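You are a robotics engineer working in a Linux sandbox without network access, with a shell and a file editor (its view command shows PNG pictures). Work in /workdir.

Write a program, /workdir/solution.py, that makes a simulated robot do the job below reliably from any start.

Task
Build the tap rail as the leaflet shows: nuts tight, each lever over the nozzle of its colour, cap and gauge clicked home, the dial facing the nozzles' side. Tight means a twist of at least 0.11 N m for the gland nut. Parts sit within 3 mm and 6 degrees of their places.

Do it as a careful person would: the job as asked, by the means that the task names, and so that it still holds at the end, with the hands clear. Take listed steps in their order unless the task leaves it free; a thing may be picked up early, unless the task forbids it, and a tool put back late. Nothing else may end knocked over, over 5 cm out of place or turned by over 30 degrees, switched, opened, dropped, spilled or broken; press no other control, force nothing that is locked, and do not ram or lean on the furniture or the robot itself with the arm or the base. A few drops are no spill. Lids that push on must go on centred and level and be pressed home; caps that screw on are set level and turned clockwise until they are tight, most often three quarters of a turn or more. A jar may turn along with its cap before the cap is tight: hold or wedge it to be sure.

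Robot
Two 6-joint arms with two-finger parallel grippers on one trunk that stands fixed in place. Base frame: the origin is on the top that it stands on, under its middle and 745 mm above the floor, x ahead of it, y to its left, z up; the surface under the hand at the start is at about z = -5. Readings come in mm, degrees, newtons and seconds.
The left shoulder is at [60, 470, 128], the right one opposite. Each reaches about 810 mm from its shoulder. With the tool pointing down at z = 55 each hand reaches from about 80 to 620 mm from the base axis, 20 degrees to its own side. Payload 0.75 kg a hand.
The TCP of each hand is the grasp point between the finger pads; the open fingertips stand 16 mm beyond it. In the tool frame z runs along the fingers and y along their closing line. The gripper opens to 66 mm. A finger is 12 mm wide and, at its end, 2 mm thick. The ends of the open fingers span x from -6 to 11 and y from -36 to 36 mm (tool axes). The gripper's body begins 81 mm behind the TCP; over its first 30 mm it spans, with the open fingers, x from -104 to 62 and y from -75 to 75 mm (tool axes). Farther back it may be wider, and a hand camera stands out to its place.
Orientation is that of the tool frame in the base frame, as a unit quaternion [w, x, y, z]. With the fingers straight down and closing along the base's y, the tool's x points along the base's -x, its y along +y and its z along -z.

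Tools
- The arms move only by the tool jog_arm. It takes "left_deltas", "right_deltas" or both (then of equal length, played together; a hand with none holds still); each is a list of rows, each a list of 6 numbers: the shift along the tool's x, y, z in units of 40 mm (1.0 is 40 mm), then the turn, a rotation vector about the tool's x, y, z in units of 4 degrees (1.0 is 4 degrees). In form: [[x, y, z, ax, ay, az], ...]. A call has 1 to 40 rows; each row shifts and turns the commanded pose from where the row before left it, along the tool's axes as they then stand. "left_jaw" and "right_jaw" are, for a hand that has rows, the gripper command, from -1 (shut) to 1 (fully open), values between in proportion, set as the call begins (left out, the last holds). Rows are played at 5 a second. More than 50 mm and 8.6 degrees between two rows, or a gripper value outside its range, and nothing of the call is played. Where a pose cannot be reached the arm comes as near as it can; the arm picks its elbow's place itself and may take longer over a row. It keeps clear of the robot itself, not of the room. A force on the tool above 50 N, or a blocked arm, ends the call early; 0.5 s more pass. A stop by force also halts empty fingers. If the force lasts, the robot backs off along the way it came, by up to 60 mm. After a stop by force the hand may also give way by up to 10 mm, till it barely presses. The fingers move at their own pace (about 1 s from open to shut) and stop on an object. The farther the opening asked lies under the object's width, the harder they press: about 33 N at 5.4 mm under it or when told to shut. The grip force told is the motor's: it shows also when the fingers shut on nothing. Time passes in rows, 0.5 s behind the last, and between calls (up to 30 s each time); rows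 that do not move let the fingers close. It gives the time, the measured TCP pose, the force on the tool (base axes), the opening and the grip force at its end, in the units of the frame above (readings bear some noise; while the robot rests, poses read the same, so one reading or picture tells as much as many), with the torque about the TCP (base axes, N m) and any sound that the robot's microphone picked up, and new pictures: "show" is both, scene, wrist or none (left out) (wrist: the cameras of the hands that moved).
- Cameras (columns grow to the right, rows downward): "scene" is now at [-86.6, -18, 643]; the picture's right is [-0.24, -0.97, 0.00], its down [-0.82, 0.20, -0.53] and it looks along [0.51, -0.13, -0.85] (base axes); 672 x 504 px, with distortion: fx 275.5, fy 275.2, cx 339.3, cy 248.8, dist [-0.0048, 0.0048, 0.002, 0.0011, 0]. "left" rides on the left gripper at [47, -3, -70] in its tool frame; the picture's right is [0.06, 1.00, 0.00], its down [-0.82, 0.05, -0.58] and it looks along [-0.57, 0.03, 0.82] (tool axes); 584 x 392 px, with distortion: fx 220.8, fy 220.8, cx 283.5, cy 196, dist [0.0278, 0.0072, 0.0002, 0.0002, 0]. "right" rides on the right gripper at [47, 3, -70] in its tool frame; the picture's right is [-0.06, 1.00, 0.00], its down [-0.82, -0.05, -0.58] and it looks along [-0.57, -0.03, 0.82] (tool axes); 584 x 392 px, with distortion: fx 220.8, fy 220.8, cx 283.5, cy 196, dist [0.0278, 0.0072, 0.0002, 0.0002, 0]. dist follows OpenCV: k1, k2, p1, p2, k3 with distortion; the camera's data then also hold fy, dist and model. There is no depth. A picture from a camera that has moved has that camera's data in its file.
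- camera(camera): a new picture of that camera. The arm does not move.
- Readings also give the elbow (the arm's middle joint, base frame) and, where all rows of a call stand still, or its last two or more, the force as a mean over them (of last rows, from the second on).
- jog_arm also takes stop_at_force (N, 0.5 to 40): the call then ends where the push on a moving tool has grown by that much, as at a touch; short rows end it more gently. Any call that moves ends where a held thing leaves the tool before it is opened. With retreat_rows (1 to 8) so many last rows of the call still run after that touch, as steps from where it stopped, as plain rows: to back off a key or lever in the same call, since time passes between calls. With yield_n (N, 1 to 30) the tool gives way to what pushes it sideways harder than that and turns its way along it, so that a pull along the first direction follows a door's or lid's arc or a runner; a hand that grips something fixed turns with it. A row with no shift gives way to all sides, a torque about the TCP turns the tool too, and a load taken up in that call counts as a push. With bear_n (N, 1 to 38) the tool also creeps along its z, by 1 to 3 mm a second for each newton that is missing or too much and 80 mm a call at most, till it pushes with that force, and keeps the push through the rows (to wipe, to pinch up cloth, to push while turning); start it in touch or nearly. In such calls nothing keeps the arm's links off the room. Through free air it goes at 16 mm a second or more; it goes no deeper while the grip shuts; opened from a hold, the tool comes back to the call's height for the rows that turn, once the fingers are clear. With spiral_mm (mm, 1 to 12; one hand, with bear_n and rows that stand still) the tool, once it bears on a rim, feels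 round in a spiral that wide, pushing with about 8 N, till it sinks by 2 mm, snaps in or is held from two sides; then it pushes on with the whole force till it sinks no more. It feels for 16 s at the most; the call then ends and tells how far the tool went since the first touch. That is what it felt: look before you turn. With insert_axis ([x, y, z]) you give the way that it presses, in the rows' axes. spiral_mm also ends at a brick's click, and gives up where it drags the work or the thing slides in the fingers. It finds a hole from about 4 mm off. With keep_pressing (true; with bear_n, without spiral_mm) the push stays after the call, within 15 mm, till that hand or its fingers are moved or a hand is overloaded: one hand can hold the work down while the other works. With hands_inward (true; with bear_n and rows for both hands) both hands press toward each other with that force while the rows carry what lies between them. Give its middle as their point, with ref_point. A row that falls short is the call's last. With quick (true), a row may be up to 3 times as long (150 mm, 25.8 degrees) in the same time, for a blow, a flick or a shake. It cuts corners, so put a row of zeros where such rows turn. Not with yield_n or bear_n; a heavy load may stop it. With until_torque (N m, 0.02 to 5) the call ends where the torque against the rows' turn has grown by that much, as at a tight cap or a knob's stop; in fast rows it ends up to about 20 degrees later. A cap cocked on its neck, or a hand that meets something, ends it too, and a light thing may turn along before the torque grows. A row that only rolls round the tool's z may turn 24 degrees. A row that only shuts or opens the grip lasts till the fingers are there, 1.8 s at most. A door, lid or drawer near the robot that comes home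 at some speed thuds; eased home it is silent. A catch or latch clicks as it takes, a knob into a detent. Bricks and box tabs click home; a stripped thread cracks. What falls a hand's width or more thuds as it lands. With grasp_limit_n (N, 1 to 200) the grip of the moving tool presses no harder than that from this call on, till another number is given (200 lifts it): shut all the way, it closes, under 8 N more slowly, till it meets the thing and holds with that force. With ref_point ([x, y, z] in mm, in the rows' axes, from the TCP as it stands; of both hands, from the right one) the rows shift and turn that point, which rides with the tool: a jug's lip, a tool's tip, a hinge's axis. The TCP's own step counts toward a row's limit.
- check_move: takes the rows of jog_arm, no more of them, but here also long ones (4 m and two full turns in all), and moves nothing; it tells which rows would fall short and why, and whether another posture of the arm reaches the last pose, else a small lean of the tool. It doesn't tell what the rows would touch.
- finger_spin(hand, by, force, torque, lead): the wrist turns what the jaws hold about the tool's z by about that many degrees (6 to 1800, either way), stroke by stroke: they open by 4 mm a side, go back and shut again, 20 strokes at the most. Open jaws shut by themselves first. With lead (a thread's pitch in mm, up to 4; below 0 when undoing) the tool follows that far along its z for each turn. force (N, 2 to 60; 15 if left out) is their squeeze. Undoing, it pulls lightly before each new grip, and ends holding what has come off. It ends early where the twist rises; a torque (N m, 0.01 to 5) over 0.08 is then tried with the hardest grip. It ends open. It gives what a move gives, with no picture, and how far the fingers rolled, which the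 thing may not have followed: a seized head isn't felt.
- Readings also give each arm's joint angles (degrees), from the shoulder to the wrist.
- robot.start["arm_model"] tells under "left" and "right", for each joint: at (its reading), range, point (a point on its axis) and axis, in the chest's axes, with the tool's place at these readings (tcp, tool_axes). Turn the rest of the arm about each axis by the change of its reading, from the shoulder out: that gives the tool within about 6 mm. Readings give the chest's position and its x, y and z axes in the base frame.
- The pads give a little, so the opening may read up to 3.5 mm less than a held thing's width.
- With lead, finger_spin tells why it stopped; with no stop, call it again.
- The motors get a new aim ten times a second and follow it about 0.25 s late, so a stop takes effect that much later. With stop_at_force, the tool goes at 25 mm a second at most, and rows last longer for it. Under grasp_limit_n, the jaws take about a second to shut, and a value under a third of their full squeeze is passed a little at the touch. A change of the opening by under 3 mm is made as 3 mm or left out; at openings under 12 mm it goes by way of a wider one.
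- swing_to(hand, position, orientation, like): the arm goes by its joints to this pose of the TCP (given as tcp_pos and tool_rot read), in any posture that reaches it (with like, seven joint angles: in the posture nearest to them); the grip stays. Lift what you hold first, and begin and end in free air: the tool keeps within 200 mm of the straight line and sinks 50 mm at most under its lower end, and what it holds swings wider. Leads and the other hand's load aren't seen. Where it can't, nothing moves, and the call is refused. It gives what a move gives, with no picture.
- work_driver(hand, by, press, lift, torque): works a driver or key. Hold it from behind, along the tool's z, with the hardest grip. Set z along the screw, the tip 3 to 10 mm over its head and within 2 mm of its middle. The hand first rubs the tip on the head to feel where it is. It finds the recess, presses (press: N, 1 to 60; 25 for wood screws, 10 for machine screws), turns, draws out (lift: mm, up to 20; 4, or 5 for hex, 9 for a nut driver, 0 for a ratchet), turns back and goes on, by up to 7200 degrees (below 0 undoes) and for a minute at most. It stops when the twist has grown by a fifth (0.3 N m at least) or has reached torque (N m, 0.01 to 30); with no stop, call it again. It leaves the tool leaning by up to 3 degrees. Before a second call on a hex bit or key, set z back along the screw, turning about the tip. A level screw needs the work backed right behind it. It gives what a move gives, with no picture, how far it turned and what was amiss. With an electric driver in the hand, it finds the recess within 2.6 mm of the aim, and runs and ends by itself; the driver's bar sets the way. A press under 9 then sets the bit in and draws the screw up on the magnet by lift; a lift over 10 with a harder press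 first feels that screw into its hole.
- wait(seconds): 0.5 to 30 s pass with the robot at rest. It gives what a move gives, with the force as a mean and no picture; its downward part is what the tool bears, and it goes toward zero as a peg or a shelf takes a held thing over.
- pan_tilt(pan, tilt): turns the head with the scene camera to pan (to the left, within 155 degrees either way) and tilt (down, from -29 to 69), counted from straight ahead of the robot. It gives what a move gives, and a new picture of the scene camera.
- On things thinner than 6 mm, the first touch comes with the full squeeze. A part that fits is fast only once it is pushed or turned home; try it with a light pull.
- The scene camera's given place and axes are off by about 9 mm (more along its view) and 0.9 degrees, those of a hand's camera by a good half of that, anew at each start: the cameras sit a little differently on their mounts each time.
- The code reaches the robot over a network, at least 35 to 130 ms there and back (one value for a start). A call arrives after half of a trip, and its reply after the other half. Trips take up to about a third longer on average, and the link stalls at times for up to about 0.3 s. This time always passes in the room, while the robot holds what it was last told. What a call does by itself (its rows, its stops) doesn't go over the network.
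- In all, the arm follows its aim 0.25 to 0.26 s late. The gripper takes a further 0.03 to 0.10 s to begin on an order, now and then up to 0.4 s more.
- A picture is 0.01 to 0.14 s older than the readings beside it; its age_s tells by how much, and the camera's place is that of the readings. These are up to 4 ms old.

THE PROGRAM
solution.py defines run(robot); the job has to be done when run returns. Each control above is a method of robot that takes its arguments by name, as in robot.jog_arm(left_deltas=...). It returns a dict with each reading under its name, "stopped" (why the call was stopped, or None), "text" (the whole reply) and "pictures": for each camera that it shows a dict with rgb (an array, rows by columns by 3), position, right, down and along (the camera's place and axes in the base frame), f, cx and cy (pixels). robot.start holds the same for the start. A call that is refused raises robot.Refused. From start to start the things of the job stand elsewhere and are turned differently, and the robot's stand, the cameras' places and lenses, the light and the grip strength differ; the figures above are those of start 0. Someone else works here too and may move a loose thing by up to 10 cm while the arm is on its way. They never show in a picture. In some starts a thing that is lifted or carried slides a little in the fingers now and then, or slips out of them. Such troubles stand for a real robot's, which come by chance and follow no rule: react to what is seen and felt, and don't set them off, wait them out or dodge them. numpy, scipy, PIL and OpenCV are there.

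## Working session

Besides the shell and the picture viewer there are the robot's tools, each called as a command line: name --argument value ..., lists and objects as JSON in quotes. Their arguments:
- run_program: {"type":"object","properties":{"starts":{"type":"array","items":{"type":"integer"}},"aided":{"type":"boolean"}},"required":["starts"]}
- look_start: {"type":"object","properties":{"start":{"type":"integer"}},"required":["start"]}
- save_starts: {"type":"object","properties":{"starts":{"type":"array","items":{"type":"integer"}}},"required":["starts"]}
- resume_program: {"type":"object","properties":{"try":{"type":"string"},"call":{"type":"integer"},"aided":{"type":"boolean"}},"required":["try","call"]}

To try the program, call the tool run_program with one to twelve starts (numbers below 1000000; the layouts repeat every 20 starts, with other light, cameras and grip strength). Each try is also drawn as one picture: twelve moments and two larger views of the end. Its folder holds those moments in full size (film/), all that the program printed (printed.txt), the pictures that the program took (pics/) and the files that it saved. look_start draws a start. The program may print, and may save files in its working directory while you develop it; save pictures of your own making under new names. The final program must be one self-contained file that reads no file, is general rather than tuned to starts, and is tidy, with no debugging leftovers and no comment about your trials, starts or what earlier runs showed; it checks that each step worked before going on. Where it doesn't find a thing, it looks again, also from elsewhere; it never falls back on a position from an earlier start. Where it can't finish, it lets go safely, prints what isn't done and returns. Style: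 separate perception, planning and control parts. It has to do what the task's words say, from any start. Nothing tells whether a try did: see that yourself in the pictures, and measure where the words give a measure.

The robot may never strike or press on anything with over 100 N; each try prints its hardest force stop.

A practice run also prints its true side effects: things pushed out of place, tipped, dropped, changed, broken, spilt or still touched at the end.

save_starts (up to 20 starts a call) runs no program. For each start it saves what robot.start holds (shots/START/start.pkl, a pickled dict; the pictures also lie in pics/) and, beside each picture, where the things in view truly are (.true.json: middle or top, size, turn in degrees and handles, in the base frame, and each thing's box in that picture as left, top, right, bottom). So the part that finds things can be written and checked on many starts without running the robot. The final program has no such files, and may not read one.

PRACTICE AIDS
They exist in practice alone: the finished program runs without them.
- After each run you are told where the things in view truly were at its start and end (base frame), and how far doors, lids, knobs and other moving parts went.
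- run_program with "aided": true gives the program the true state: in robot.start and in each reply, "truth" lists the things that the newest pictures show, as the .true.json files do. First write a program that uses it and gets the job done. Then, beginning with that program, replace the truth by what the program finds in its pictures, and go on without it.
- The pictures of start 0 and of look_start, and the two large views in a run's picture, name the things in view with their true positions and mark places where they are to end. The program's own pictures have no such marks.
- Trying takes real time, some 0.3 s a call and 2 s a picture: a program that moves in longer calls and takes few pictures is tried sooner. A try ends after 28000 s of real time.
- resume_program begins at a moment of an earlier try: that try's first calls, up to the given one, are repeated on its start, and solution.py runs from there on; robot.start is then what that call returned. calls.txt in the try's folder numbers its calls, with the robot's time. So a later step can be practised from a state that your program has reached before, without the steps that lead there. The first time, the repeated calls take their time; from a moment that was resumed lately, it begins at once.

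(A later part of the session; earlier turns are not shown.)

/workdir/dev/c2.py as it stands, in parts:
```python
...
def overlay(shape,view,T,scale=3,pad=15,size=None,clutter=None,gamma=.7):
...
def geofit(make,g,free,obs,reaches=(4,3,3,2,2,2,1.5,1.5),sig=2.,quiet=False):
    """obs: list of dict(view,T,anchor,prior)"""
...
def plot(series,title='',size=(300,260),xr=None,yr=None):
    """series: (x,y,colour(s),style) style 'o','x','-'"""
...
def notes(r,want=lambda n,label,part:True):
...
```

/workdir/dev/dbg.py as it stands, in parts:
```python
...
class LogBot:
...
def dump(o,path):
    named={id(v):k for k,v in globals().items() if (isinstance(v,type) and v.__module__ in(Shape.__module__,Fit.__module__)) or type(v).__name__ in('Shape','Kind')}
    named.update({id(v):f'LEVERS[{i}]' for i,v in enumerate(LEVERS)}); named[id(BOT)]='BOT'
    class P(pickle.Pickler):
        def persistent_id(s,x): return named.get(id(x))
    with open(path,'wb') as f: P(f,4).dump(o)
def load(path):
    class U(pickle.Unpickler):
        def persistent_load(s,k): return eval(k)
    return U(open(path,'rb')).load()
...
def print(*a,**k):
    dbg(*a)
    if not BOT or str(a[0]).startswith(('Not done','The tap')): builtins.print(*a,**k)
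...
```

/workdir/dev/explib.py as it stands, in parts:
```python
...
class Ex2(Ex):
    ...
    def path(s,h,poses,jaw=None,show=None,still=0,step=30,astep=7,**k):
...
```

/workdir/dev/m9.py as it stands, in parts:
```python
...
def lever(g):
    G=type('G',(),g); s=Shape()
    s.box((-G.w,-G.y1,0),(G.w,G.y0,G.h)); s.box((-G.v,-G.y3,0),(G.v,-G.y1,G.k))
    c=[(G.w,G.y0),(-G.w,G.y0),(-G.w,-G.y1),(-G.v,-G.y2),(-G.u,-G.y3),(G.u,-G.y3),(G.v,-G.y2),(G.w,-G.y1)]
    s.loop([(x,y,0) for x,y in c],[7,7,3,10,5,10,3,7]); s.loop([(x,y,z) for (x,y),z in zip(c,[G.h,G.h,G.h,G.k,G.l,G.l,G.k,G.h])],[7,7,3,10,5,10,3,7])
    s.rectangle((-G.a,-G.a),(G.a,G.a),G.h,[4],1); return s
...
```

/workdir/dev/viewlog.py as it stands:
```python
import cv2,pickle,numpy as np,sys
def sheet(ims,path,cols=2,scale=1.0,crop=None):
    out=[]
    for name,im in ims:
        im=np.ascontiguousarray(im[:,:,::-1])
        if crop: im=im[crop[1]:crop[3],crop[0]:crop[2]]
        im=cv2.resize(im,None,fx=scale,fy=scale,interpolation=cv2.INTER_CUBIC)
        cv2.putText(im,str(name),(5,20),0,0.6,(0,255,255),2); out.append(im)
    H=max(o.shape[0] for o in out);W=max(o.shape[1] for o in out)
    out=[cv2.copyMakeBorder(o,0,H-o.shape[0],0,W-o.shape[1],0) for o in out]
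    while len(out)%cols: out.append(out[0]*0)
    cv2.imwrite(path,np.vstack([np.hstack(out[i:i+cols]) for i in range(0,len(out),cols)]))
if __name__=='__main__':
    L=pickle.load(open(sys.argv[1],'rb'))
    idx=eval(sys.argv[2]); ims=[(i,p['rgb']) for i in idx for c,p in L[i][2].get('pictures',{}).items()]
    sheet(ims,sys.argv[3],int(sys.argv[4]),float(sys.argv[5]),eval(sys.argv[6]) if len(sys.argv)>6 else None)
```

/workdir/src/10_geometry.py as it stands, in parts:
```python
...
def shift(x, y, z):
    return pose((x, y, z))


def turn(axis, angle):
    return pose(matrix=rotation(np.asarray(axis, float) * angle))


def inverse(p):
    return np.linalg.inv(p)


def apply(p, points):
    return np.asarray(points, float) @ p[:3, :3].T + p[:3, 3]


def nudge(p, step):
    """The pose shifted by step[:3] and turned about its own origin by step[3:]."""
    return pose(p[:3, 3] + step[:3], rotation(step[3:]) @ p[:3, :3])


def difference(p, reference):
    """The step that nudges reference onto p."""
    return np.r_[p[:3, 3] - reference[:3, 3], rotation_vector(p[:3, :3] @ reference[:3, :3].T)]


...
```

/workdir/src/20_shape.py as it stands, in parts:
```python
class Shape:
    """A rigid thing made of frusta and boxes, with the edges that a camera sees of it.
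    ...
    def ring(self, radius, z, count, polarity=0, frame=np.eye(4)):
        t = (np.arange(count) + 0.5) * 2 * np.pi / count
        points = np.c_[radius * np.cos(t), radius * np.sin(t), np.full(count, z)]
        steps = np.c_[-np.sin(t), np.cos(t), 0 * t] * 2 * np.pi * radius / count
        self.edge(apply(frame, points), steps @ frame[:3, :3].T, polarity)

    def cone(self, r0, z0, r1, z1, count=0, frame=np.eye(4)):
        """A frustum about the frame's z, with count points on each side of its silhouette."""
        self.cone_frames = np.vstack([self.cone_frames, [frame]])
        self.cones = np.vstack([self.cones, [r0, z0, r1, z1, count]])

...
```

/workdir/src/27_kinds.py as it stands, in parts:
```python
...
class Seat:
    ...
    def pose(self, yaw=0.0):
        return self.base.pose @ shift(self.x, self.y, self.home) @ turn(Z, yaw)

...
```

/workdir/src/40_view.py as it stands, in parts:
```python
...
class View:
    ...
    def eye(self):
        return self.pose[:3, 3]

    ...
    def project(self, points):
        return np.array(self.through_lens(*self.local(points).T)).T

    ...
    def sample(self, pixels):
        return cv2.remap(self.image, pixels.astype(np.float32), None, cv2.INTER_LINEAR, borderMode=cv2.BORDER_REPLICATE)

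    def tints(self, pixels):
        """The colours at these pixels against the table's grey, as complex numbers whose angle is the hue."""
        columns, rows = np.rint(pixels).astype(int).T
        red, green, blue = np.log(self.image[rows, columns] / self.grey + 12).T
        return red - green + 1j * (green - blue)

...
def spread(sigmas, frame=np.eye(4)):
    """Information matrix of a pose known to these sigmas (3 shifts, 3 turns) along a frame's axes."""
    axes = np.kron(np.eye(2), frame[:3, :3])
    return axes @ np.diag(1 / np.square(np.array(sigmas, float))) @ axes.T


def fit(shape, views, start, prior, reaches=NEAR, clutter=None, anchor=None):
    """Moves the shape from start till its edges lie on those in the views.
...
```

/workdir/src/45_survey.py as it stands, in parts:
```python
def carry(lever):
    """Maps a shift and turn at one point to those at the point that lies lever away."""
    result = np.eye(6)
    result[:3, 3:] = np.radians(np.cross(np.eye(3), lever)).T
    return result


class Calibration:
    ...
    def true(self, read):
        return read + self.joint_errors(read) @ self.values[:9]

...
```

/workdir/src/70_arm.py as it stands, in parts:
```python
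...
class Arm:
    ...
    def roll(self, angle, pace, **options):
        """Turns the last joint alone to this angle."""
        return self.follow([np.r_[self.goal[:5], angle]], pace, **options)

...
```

View /workdir/v.png

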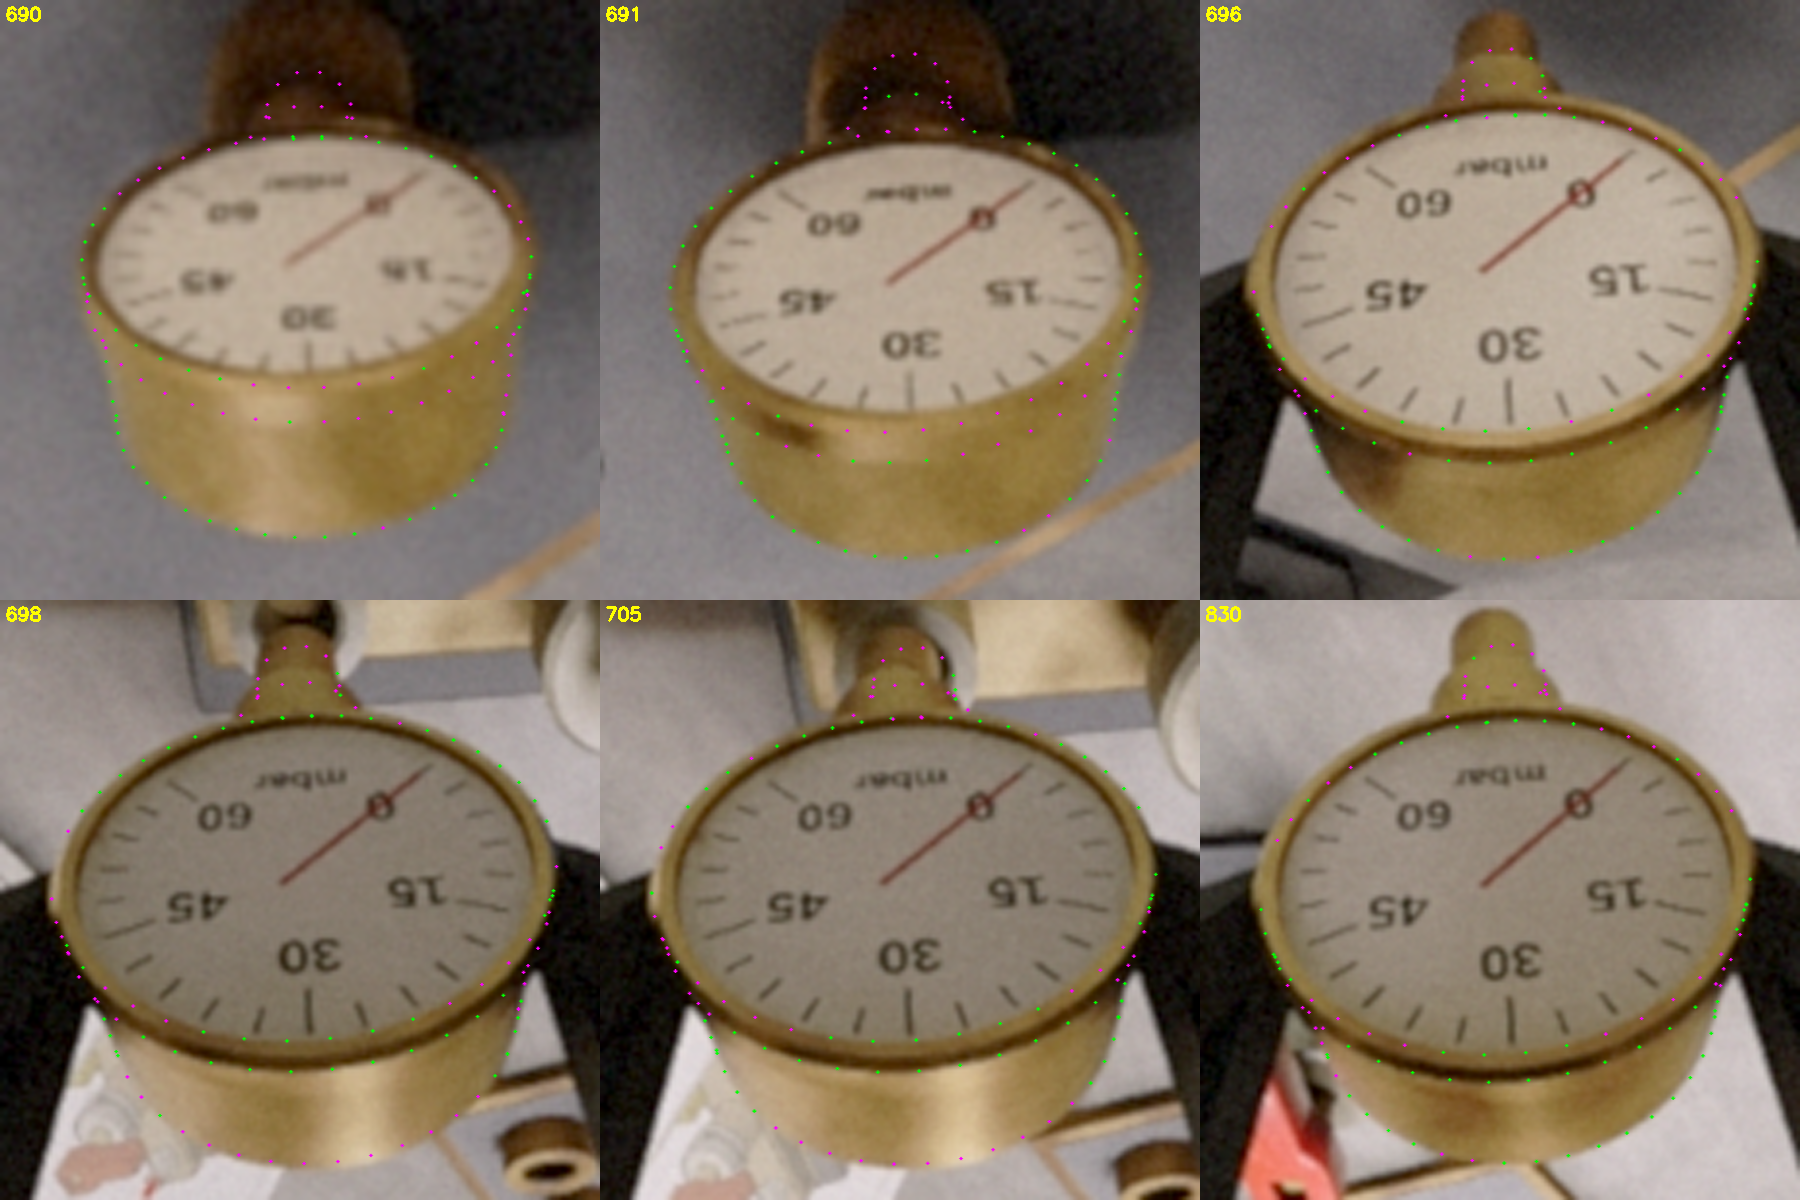

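```bash
cd /workdir/dev && cat > d2.py <<'E'
from c2 import *
def make(g,inner=True):
    s, body = Shape(), shift(0, 0, 51.5) @ turn(X, -90)
    s.cone(24, -6.3, 24, 10.4, 6, body)
    s.cone(g['ro'], g['zo'], g['ro'], -6.3, 2, body)
    for radius, z, count in (g['ro'], g['zo'], 44), (g['ro'], -6.3, 44), (24, 10.4, 44):
        s.ring(radius, z, count, 0, body)
    if inner: s.ring(g['ri'],g['zo'],36,0,body)
    s.cone(6.05, 0, 6.05, 15.9, 6)
    s.cone(9.1, 15.9, 9.1, 24, 4)
    s.cone(5, 24, 5, 28)
    for radius, z, count in (6.05, 0, 24), (9.1, 15.9, 16), (9.1, 24, 16):
        s.ring(radius, z, count)
    return s
def tintview(v):
    v=copy.copy(v); L=np.log(v.image/v.grey+12); t=np.clip((L[...,0]-L[...,2]-.25)/.35,0,1)
    v.image=np.dstack([t*150+30]*3).astype(np.float32); v.noise=8; return v
if __name__=='__main__':
  ims=[]; obs=[]; g=dict(zo=-10.5,ro=25,ri=22.3)
  sh=make(g)
  NN=list(notes('36_121',lambda n,l,p:p and n in(690,691,696,698,705,830)))
  for N in NN:
    best=None; v=tintview(N.view)
    if N.label=='in hand':
        pt=apply(N.pose,(0,0,51.5)); lever=carry(pt-N.pose[:3,3]); prior=lever.T@spread([3,1,3,1.5,4,1.5])@lever
        starts=[nudge(pose(pt),[x,0,z,0,a,0])@pose(-pt)@N.pose for x in(0,2,4,6) for z in(-4,-2,0) for a in(-4,0,4)]
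    else:
        prior=spread([2,2,1,1,1,2]); starts=[pose((x,y,0))@N.pose for x in(0,2,4) for y in(0,2,4)]
    f=max((fit(sh,[v],s,prior,(5,4,3,2.5,2,1.5,1.5)) for s in starts),key=lambda f:f.support)
    print(N.n,round(f.support,2),apply(f.pose,(0,0,51.5))-apply(N.pose,(0,0,51.5)),difference(f.pose,N.pose))
    obs.append(dict(view=v,T=f.pose,anchor=f.pose,prior=prior))
  g=geofit(make,g,list(g),obs)
  for N,o in zip(NN,obs):
    print(difference(o['T'],N.pose),difference(o['T'],N.old))
    ims.append((str(N.n),overlay(make(g),o['view'],o['T'],size=600,pad=10)))
  sheet(ims,'/workdir/v.png',3)
E
python d2.py
```

```text
690 0.58 [ 0.09 -0.27 -0.56] [ 0.04  0.05 -0.56  0.36  0.06  0.64]
691 0.54 [0.61 0.29 0.18] [ 1.16  0.46  0.19  0.18 -0.61 -0.21]
696 0.58 [ 0.96 -0.07 -0.67] [ 2.51 -0.85 -1.18  0.65  1.82 -0.83]
698 0.57 [ 0.87 -0.08 -0.5 ] [ 1.6  -1.19 -0.76  1.39  0.85  0.29]
705 0.56 [ 0.85 -0.09 -0.46] [ 2.31 -2.22 -0.98  2.47  1.72 -0.13]
830 0.54 [ 0.88 -0.09 -0.82] [ 2.26 -2.1  -1.38  2.39  1.65 -0.03]
zo=-10.31(0.1) ro=25.55(0.0) ri=22.61(0.0) support [0.61 0.59 0.68 0.6  0.63 0.63]
[-0.44 -0.42 -1.15  0.07  0.28  0.59] [-2.27 -2.22 -1.09 -1.27  0.85 -1.1 ]
[ 0.44 -0.42 -0.4  -0.31 -0.25 -0.9 ] [-1.64 -2.54 -0.52 -1.39  0.3  -1.2 ]
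[ 2.25 -0.92 -0.93  1.25  1.64  0.08] [-3.22 -1.43  0.63  1.64 -1.36  0.16]
[ 0.92 -1.32 -0.14  1.5   0.22  0.16] [ 1.55 -1.27 -0.03  1.57  1.26 -0.04]
[ 1.25 -2.59 -0.32  2.84  0.6  -0.3 ] [ 1.27 -1.99 -0.25  2.17  0.67 -0.07]
[ 1.87 -2.37 -0.73  2.66  1.53 -0.06] [ 3.61 -2.31 -0.44  2.55  4.93 -0.29]
```

View /workdir/v.png

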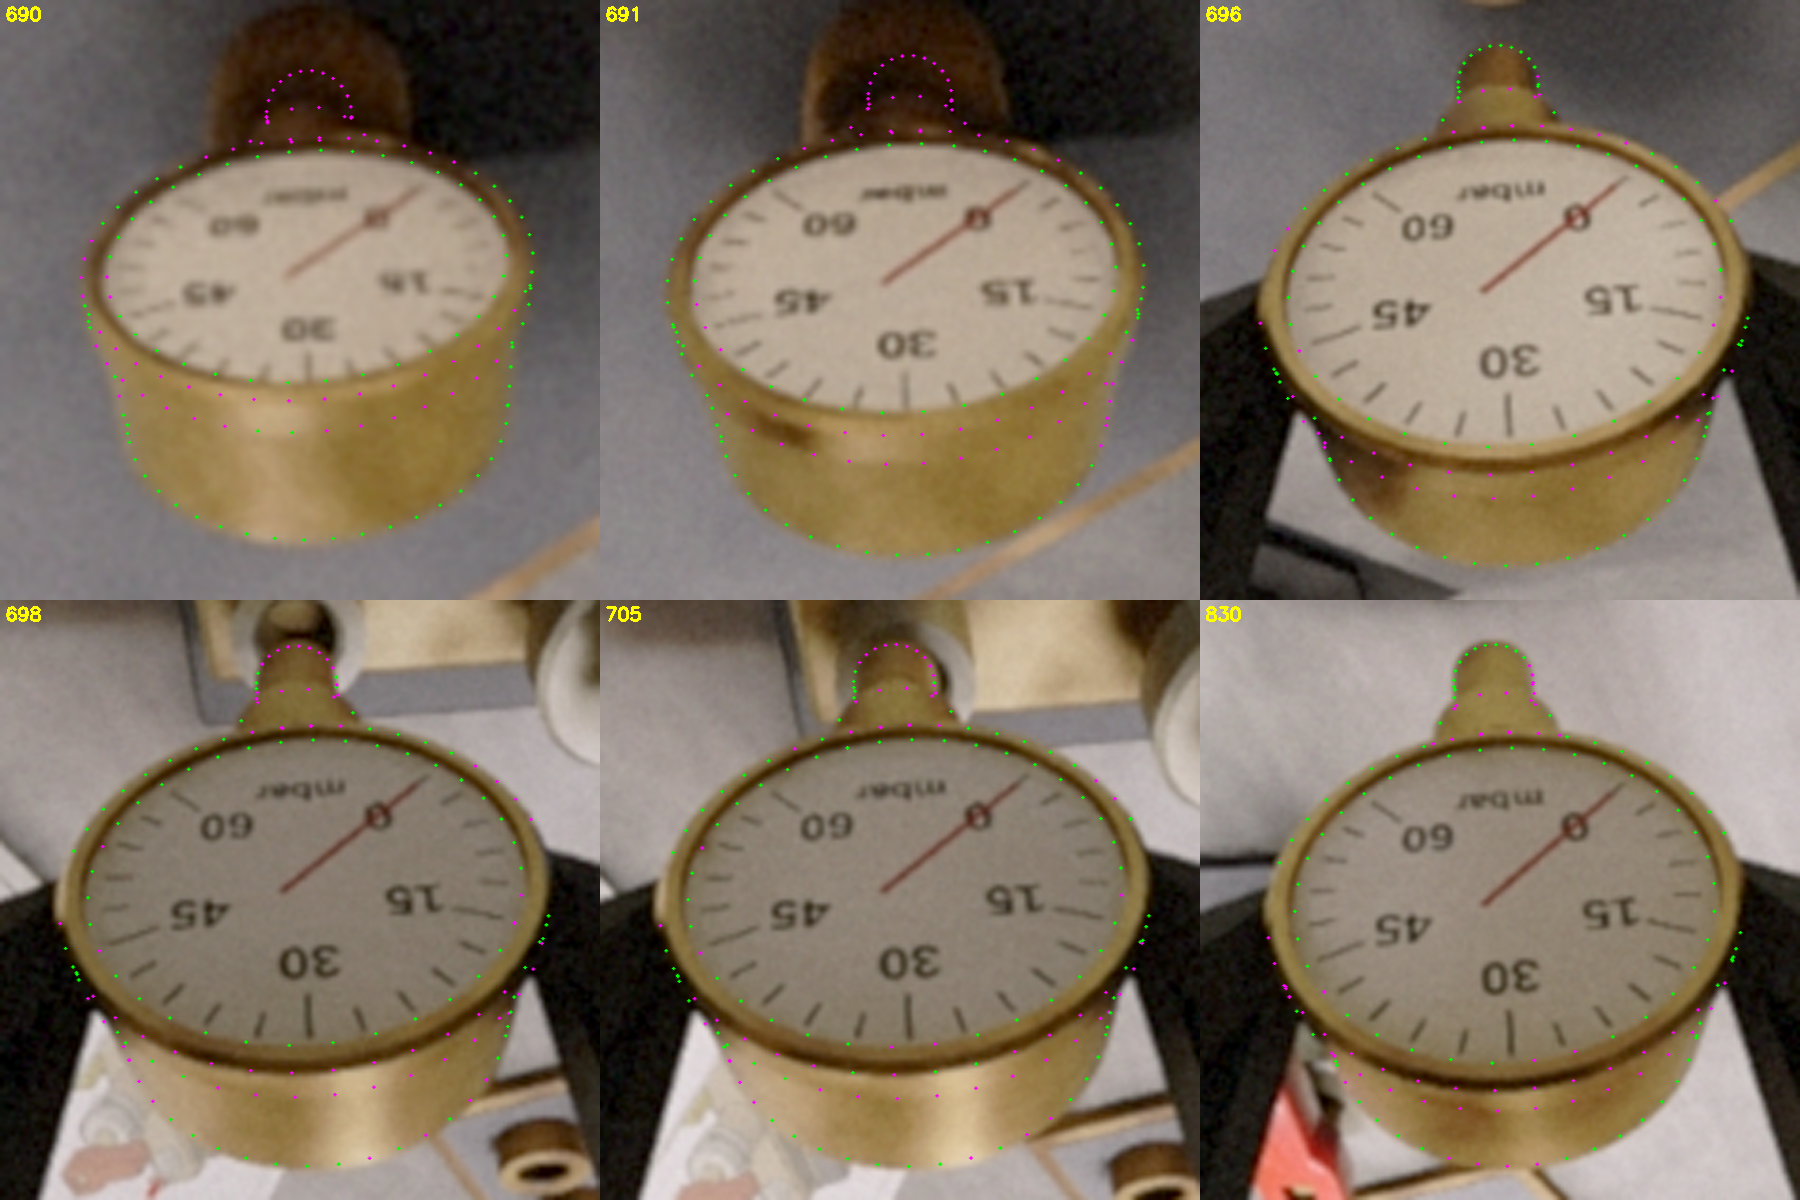

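```bash
cd /workdir/dev && cat > d3.py <<'E'
from c2 import *
runs=[os.path.basename(d).replace('start','').lstrip('0') for d in sorted(glob.glob('/workdir/runs/03[2-6]_start*')) if glob.glob(d+'/notes*')]
rows=[]; keepN=[]
for r in runs:
  for N in notes(r,lambda n,l,p:p and 'gauge' in p.kind.name):
    v=N.view; eye=apply(inverse(N.pose),v.eye)-[0,0,51.5]; side=np.sign(eye[1]); y=10.4*side
    slant=abs(eye[1]-y)/np.linalg.norm(eye)*(abs(eye[1])>10.4)
    if slant<.25: continue
    t=np.radians(np.arange(0,360,4)); P=np.array([np.c_[R*np.cos(t),0*t+y,51.5+R*np.sin(t)] for R in(10,12,14)])
    px=v.project(apply(N.pose,P.reshape(-1,3))).reshape(3,-1,2)
    L=np.log(v.sample(px)[...,1]+12); hp=L-(np.roll(L,6,1)+np.roll(L,-6,1))/2
    hp2=L-(np.roll(L,3,1)+np.roll(L,-3,1))/2
    ti=v.tints(px.reshape(-1,2).clip(0,v.size-1))
    rows.append((side,slant,np.linalg.norm(eye),hp.std(),hp2.std(),np.abs(ti.mean()),r,N.n,N.label))
pickle.dump(rows,open('d3.pkl','wb'))
A=np.array([r[:6] for r in rows]); c=np.array([(255,0,0) if a[0]<0 else (0,0,255) for a in A])
sheet([plot([(A[:,5],A[:,3],c,'x')],'tex24 vs tint',(600,500)),plot([(A[:,5],A[:,4],c,'x')],'tex12 vs tint',(600,500)),plot([(A[:,2],A[:,4],c,'x')],'tex12 vs dist',(600,500))],'/workdir/v.png',3)
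print(len(rows))
E
time python d3.py
```

```text
657
real	0m7.217s
user	0m6.073s
sys	0m1.173s
```

View /workdir/v.png

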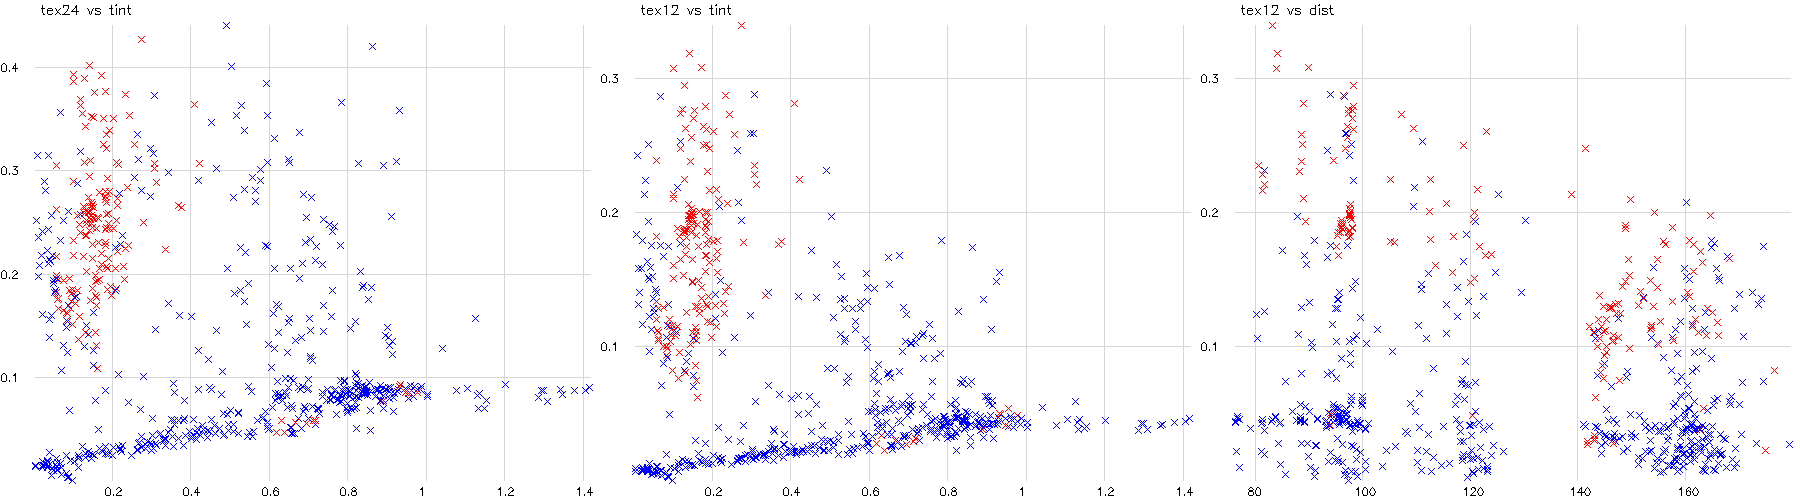

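```bash
cd /workdir/dev && grep -h -A14 '"pressure gauge"' ../shots/0/pics/*scene*.true.json | tr -d ' \n' | cut -c1-400; echo; cat > d4.py <<'E'
from d2 import *
# geometry from many dial-side views, on colour-only edges and on true edges
rows=pickle.load(open('d3.pkl','rb'))
want=collections.defaultdict(list)
for r in rows:
    if r[0]<0 and r[3]>.1 and r[5]<.3 and r[8]=='in hand': want[r[6]].append(r[7])
print({k:len(v) for k,v in want.items()})
def make2(g):
    s, body = Shape(), shift(0, 0, 51.5) @ turn(X, -90)
    s.cone(24, -6.3, 24, 10.4, 6, body)
    s.cone(25, -9.5, 25, -6.3, 2, body)
    for radius, z, count in (g['ro'], g['zo'], 44), (25, g['zs'], 44), (24, 10.4, 44),(g['ri'],g['zi'],36):
        s.ring(radius, z, count, 0, body)
    s.cone(6.05, 0, 6.05, 15.9, 6)
    s.cone(9.1, 15.9, 9.1, 24, 4)
    s.cone(5, 24, 5, 28)
    for radius, z, count in (6.05, 0, 24), (9.1, 15.9, 16), (9.1, 24, 16):
        s.ring(radius, z, count)
    return s
obs=[]; sh=make(dict(zo=-10.3,ro=25.4,ri=22.6)); NN=[]
for r,ns in want.items():
  for N in notes(r,lambda n,l,p:p and n in ns[:2]):
    v=tintview(N.view); pt=apply(N.pose,(0,0,51.5)); lever=carry(pt-N.pose[:3,3]); prior=lever.T@spread([3,.6,3,2.5,4,1.])@lever
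    starts=[nudge(pose(pt),[x,0,z,0,a,0])@pose(-pt)@N.pose for x in(-2,0,2) for z in(-2,0,2) for a in(-3,0,3)]
    f=max((fit(sh,[v],s,prior,(5,4,3,2.5,2,1.5,1.5)) for s in starts),key=lambda f:f.support)
    print(r,N.n,round(f.support,2),difference(f.pose,N.pose)); obs.append(dict(view=N.view,T=f.pose,anchor=f.pose,prior=f.information*.3+prior)); NN.append((r,N.n,f.pose))
g=dict(zo=-10.3,ro=25.,ri=22.6,zi=-10.3,zs=-6.3)
g=geofit(make2,g,list(g),obs,(2,2,2,1.5,1.5,1.5))
pickle.dump(NN,open('d4.pkl','wb'))
sheet([(f'{n[0]} {n[1]}',overlay(make2(g),o['view'],o['T'],size=450,pad=10)) for n,o in list(zip(NN,obs))[::2]][:12],'/workdir/v.png',4)
E
python d4.py
```

```text
{"time_s":0.0,"things":[{"name":"taprail","centre":[255.0,-63.0,22.0],"size":[290.0,79.0,54.0],"yaw":158.0,"tilt":0,"foot_top_z":[-5.0,49.0],"box":[299,218,347,320]},{"name":"taperplug","centre":[369.0,226.0,32.0],"size":[20.0,20.0,55.0],"yaw":14.0,"tilt":0,"foot_top_z":[5.0,60.0],"box":[201,236,215,251]},{"name":"redtaplever","centre":[239.0,-352.0,12.0],"size":[20.0,56.0,14.0],"yaw":134.0,"tilt"

{'32_71': 1, '32_73': 1, '33_100': 1, '33_106': 5, '33_108': 1, '33_115': 5, '33_116': 1, '35_101': 1, '35_102': 1, '35_103': 10, '35_107': 1, '35_109': 1, '35_110': 1, '35_117': 1, '36_121': 19, '36_123': 1, '36_131': 1}
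32_71 638 0.54 [ 0.66  1.63 -0.74 -1.47 -0.41  1.21]
32_73 595 0.5 [-2.55  2.16  1.58 -2.29 -2.65  0.78]
33_100 550 0.56 [ 1.7  -1.82 -0.72  2.19  0.99  0.28]
33_106 598 0.64 [ 1.82  0.34 -0.93 -0.06  0.82  0.45]
33_106 600 0.61 [ 1.98 -0.02 -0.15  0.35  1.83  0.44]
33_108 566 0.58 [ 2.31  0.15 -0.71  0.28  1.82  0.83]
33_115 645 0.64 [ 1.49 -0.29 -0.42  0.15  0.67 -0.37]
33_115 647 0.51 [-0.35 -0.13  0.51 -0.14 -1.59 -0.26]
33_116 577 0.49 [ 3.34 -0.98 -0.75  1.13  3.11 -0.62]
35_101 583 0.55 [-0.66 -0.01  0.78 -0.05 -0.37 -0.03]
35_102 567 0.49 [ 0.76  0.39 -0.3  -0.34 -0.08 -0.22]
35_103 684 0.68 [ 1.92  0.36 -0.13  0.25  1.64  1.29]
35_103 685 0.65 [ 1.93  0.21 -0.11  0.32  1.78  0.84]
35_107 639 0.55 [-2.01 -1.3   1.6   1.49 -1.97 -0.38]
35_109 613 0.52 [ 0.92 -0.17  0.06  0.48  0.42  0.26]
35_110 599 0.57 [-1.03  0.56  1.13 -0.71 -0.38  0.07]
35_117 556 0.5 [ 0.82  1.05 -0.03 -0.64  0.76  0.48]
36_121 696 0.66 [ 2.29 -0.9  -1.02  1.23  1.6   0.13]
36_121 698 0.61 [ 0.94 -1.4  -0.26  1.6   0.14  0.18]
36_123 699 0.61 [-0.71 -0.19  0.95  0.2  -0.28 -0.19]
36_131 1213 0.55 [-1.58 -0.86  1.24  0.84 -1.81 -0.25]
zo=-10.09(0.0) ro=25.58(0.0) ri=22.63(0.0) zi=-10.22(0.0) zs=-5.40(0.1) support [0.57 0.6  0.67 0.7  0.64 0.63 0.7  0.59 0.56 0.68 0.72 0.71 0.69 0.57 0.59 0.67 0.65 0.69 0.6  0.65 0.67]
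```

View /workdir/v.png

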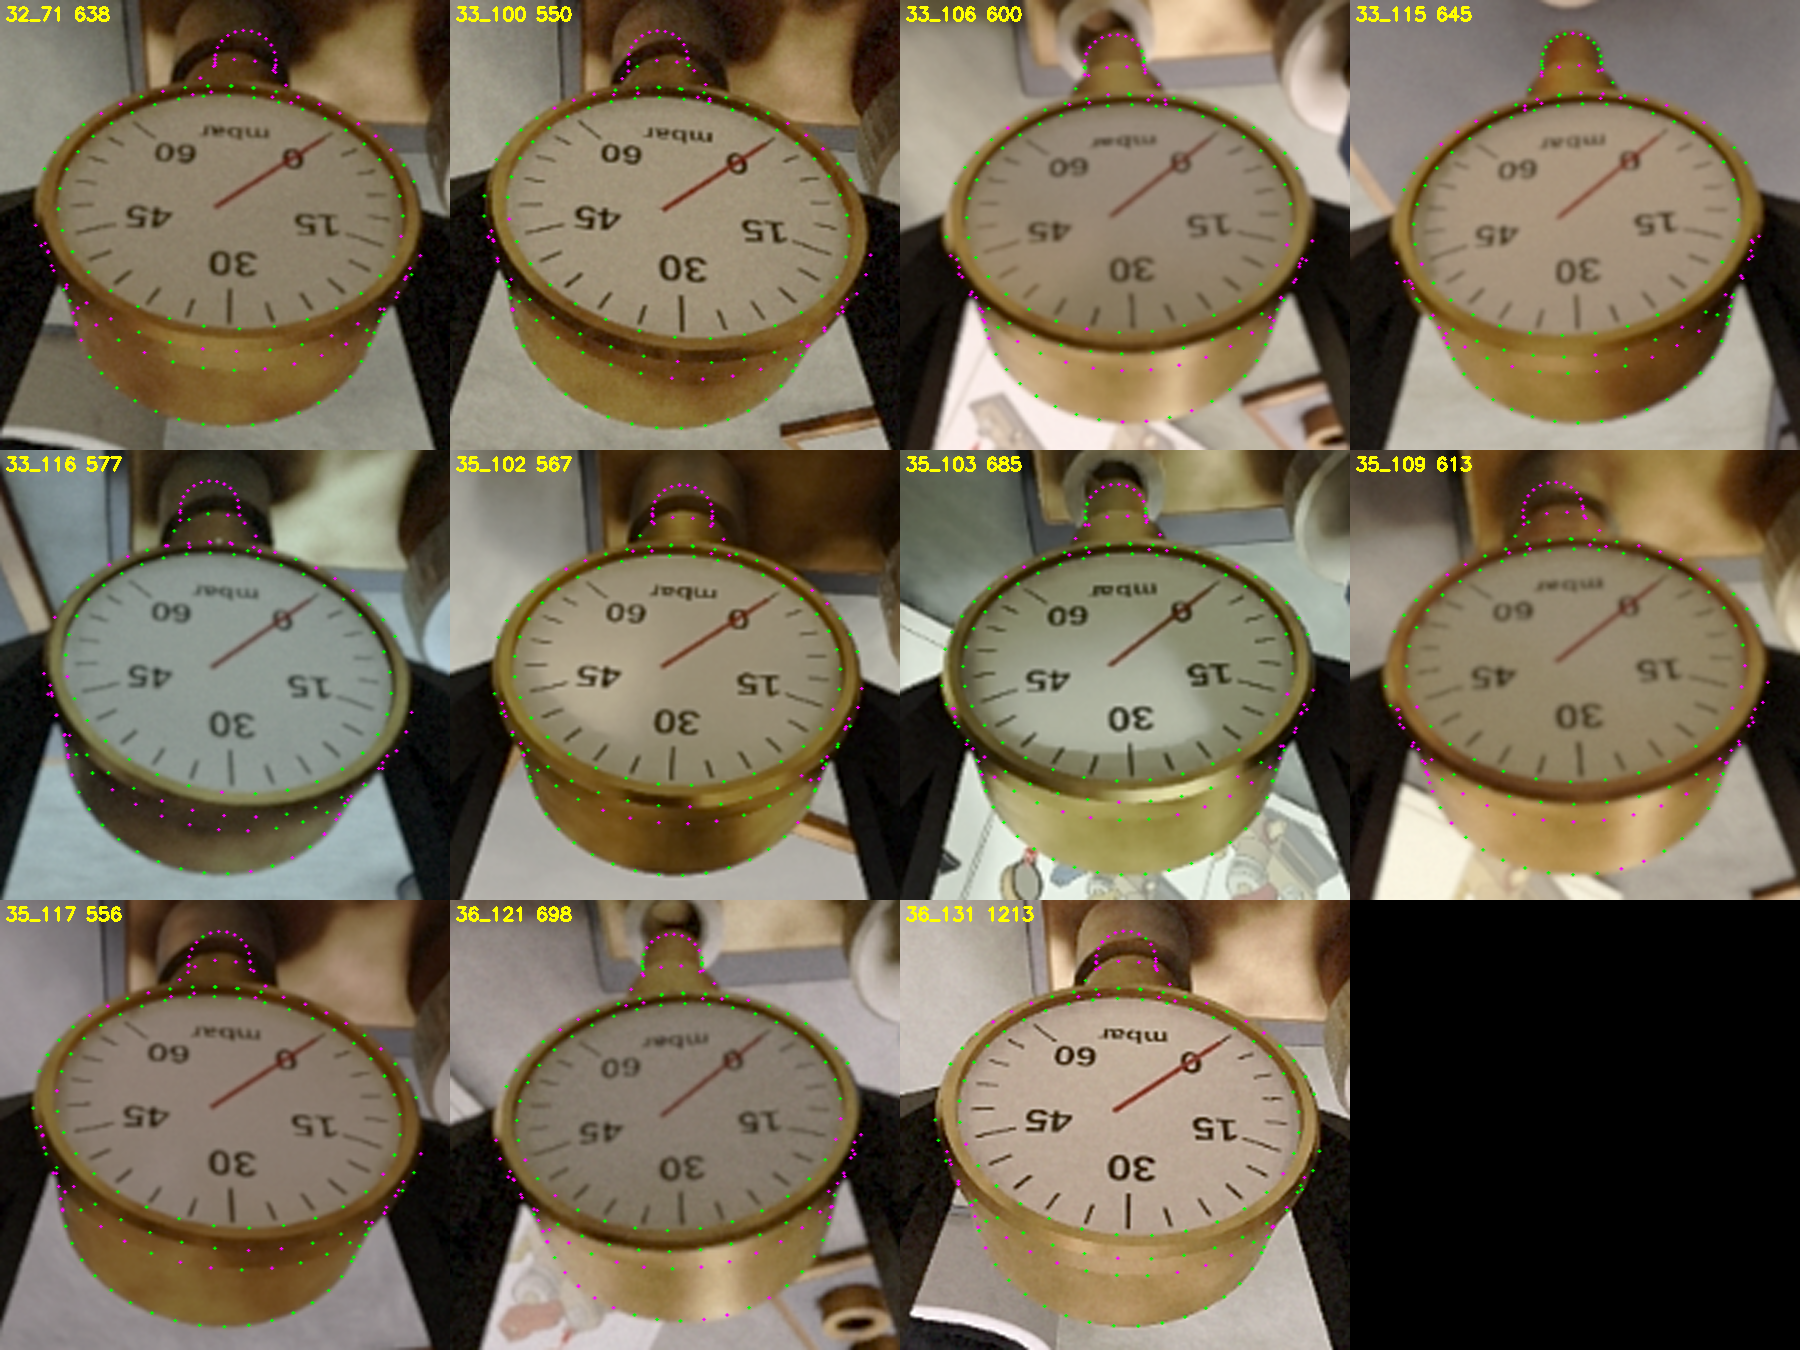

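```bash
cd /workdir/dev && python - <<'E'
import json,glob
for f in sorted(glob.glob('../shots/*/pics/*scene*.true.json'))[:3]:
    T=json.load(open(f))['things']
    print([(t['size'],t['tilt'],t['foot_top_z']) for t in T if 'gauge' in t['name'] or 'rail' in t['name']])
E
cat > d5.py <<'E'
from d2 import *
def make3(g):
    s, body = Shape(), shift(0, 0, g['c']) @ turn(X, -90)
    s.cone(g['rb'], g['zs'], g['rb'], g['zb'], 6, body)
    s.cone(g['ro'], g['zo'], g['ro'], g['zs'], 2, body)
    for radius, z, count in (g['ro'], g['zo'], 60), (g['ro'], g['zs'], 60), (g['rb'], g['zb'], 60),(g['ri'],min(g['zi'],g['zo']+.2),60):
        s.ring(radius, z, count, 0, body)
    s.cone(6.05, 0, 6.05, g['z1'], 6)
    s.cone(9.1, g['z1'], 9.1, g['z2'], 4)
    s.cone(5, g['z2'], 5, 28)
    for radius, z, count in (6.05, 0, 24), (9.1, g['z1'], 16), (9.1, g['z2'], 16):
        s.ring(radius, z, count)
    return s
if __name__=='__main__':
  rows=pickle.load(open('d3.pkl','rb')); fixed={(r,n):T for r,n,T in pickle.load(open('d4.pkl','rb'))}
  want=collections.defaultdict(dict); rng=np.random.default_rng(0)
  for r in rows:
    dial=r[3]>.1 and r[5]<.3
    if dial and r[8]!='in hand' and (r[0]>0 or rng.random()<.25): want[r[6]][r[7]]='flip' if r[0]>0 else 'dial'
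    elif not dial and r[0]>0 and rng.random()<.08: want[r[6]][r[7]]='back'
  for r,n in fixed: want[r][n]='hand'
  for n in 838,839: want['36_121'][n]='side'
  g=dict(c=51.5,rb=24,zb=10.4,zs=-7.,ro=25.,zo=-11,ri=22.2,zi=-11.2,z1=15.9,z2=24); obs=[]; tags=[]; sh=make3(g)
  for r,ns in want.items():
    for N in notes(r,lambda n,l,p:p and n in ns and 'gauge' in p.kind.name):
        T=fixed.get((r,N.n),N.pose@turn(Z,180*(ns[N.n]=='flip'))); pt=apply(T,(0,0,51.5)); lever=carry(pt-T[:3,3])
        prior=lever.T@spread([3,1,3,2.5,4,1.] if N.label=='in hand' else [3,3,1.5,2,2,3])@lever
        v=tintview(N.view) if ns[N.n] in('hand','dial') else N.view
        f=max((fit(sh,[v],pose(d)@T,prior,(5,4,3,2.5,2,1.5,1.5)) for d in(0*X,2*X,-2*X,2*Y,-2*Y)),key=lambda f:f.support)
        f=fit(sh,[N.view],f.pose,prior,(2,1.5))
        if f.support>.55: obs.append(dict(view=N.view,T=f.pose,anchor=f.pose,prior=prior)); tags.append((r,N.n,ns[N.n]))
  print(collections.Counter(t[2] for t in tags))
  g=geofit(make3,g,[k for k in g if k!='rb'],obs,(2.5,2.5,2,2,2,2,1.5,1.5,1.5),quiet=True); print({k:round(v,2) for k,v in g.items()})
  for k in set(t[2] for t in tags): print(k,np.mean([o['s'] for t,o in zip(tags,obs) if t[2]==k]))
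  pick=[i for k in('hand','dial','flip','back','side') for i in [i for i,t in enumerate(tags) if t[2]==k][1::4][:3]]
  sheet([(str(tags[i]),overlay(make3(g),obs[i]['view'],obs[i]['T'],size=360,pad=8)) for i in pick],'/workdir/v.png',5)
E
time python d5.py
```

```text
[([290.0, 79.0, 54.0], 0, [-5.0, 49.0]), ([50.0, 22.0, 76.0], 90, [5.0, 27.0]), ([200.0, 220.0, 26.0], 0, [-5.0, 21.0]), ([420.0, 193.0, 265.0], 0, [-5.0, 260.0]), ([200.0, 220.0, 25.0], 0, [-5.0, 20.0])]
[([290.0, 79.0, 54.0], 0, [0.0, 54.0]), ([50.0, 22.0, 76.0], 90, [10.0, 32.0]), ([200.0, 220.0, 25.0], 0, [0.0, 25.0]), ([200.0, 220.0, 26.0], 0, [0.0, 26.0]), ([420.0, 193.0, 265.0], 0, [0.0, 265.0])]
[([290.0, 79.0, 54.0], 0, [-5.0, 49.0]), ([50.0, 22.0, 76.0], 90, [5.0, 27.0]), ([420.0, 193.0, 265.0], 0, [-5.0, 260.0]), ([200.0, 220.0, 26.0], 0, [-5.0, 21.0]), ([200.0, 220.0, 25.0], 0, [-5.0, 20.0])]
Counter({'flip': 40, 'back': 30, 'dial': 22, 'hand': 19, 'side': 2})
{'c': np.float64(51.57), 'rb': 24, 'zb': np.float64(10.56), 'zs': np.float64(-6.15), 'ro': np.float64(25.23), 'zo': np.float64(-9.64), 'ri': np.float64(22.39), 'zi': np.float64(-9.87), 'z1': np.float64(15.7), 'z2': np.float64(24.12)}
back 0.7596290356084301
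flip 0.6871611533702197
side 0.6753195835073719
hand 0.7233923341598656
dial 0.6722285927160306
real	0m15.549s
user	0m15.121s
sys	0m0.564s
```

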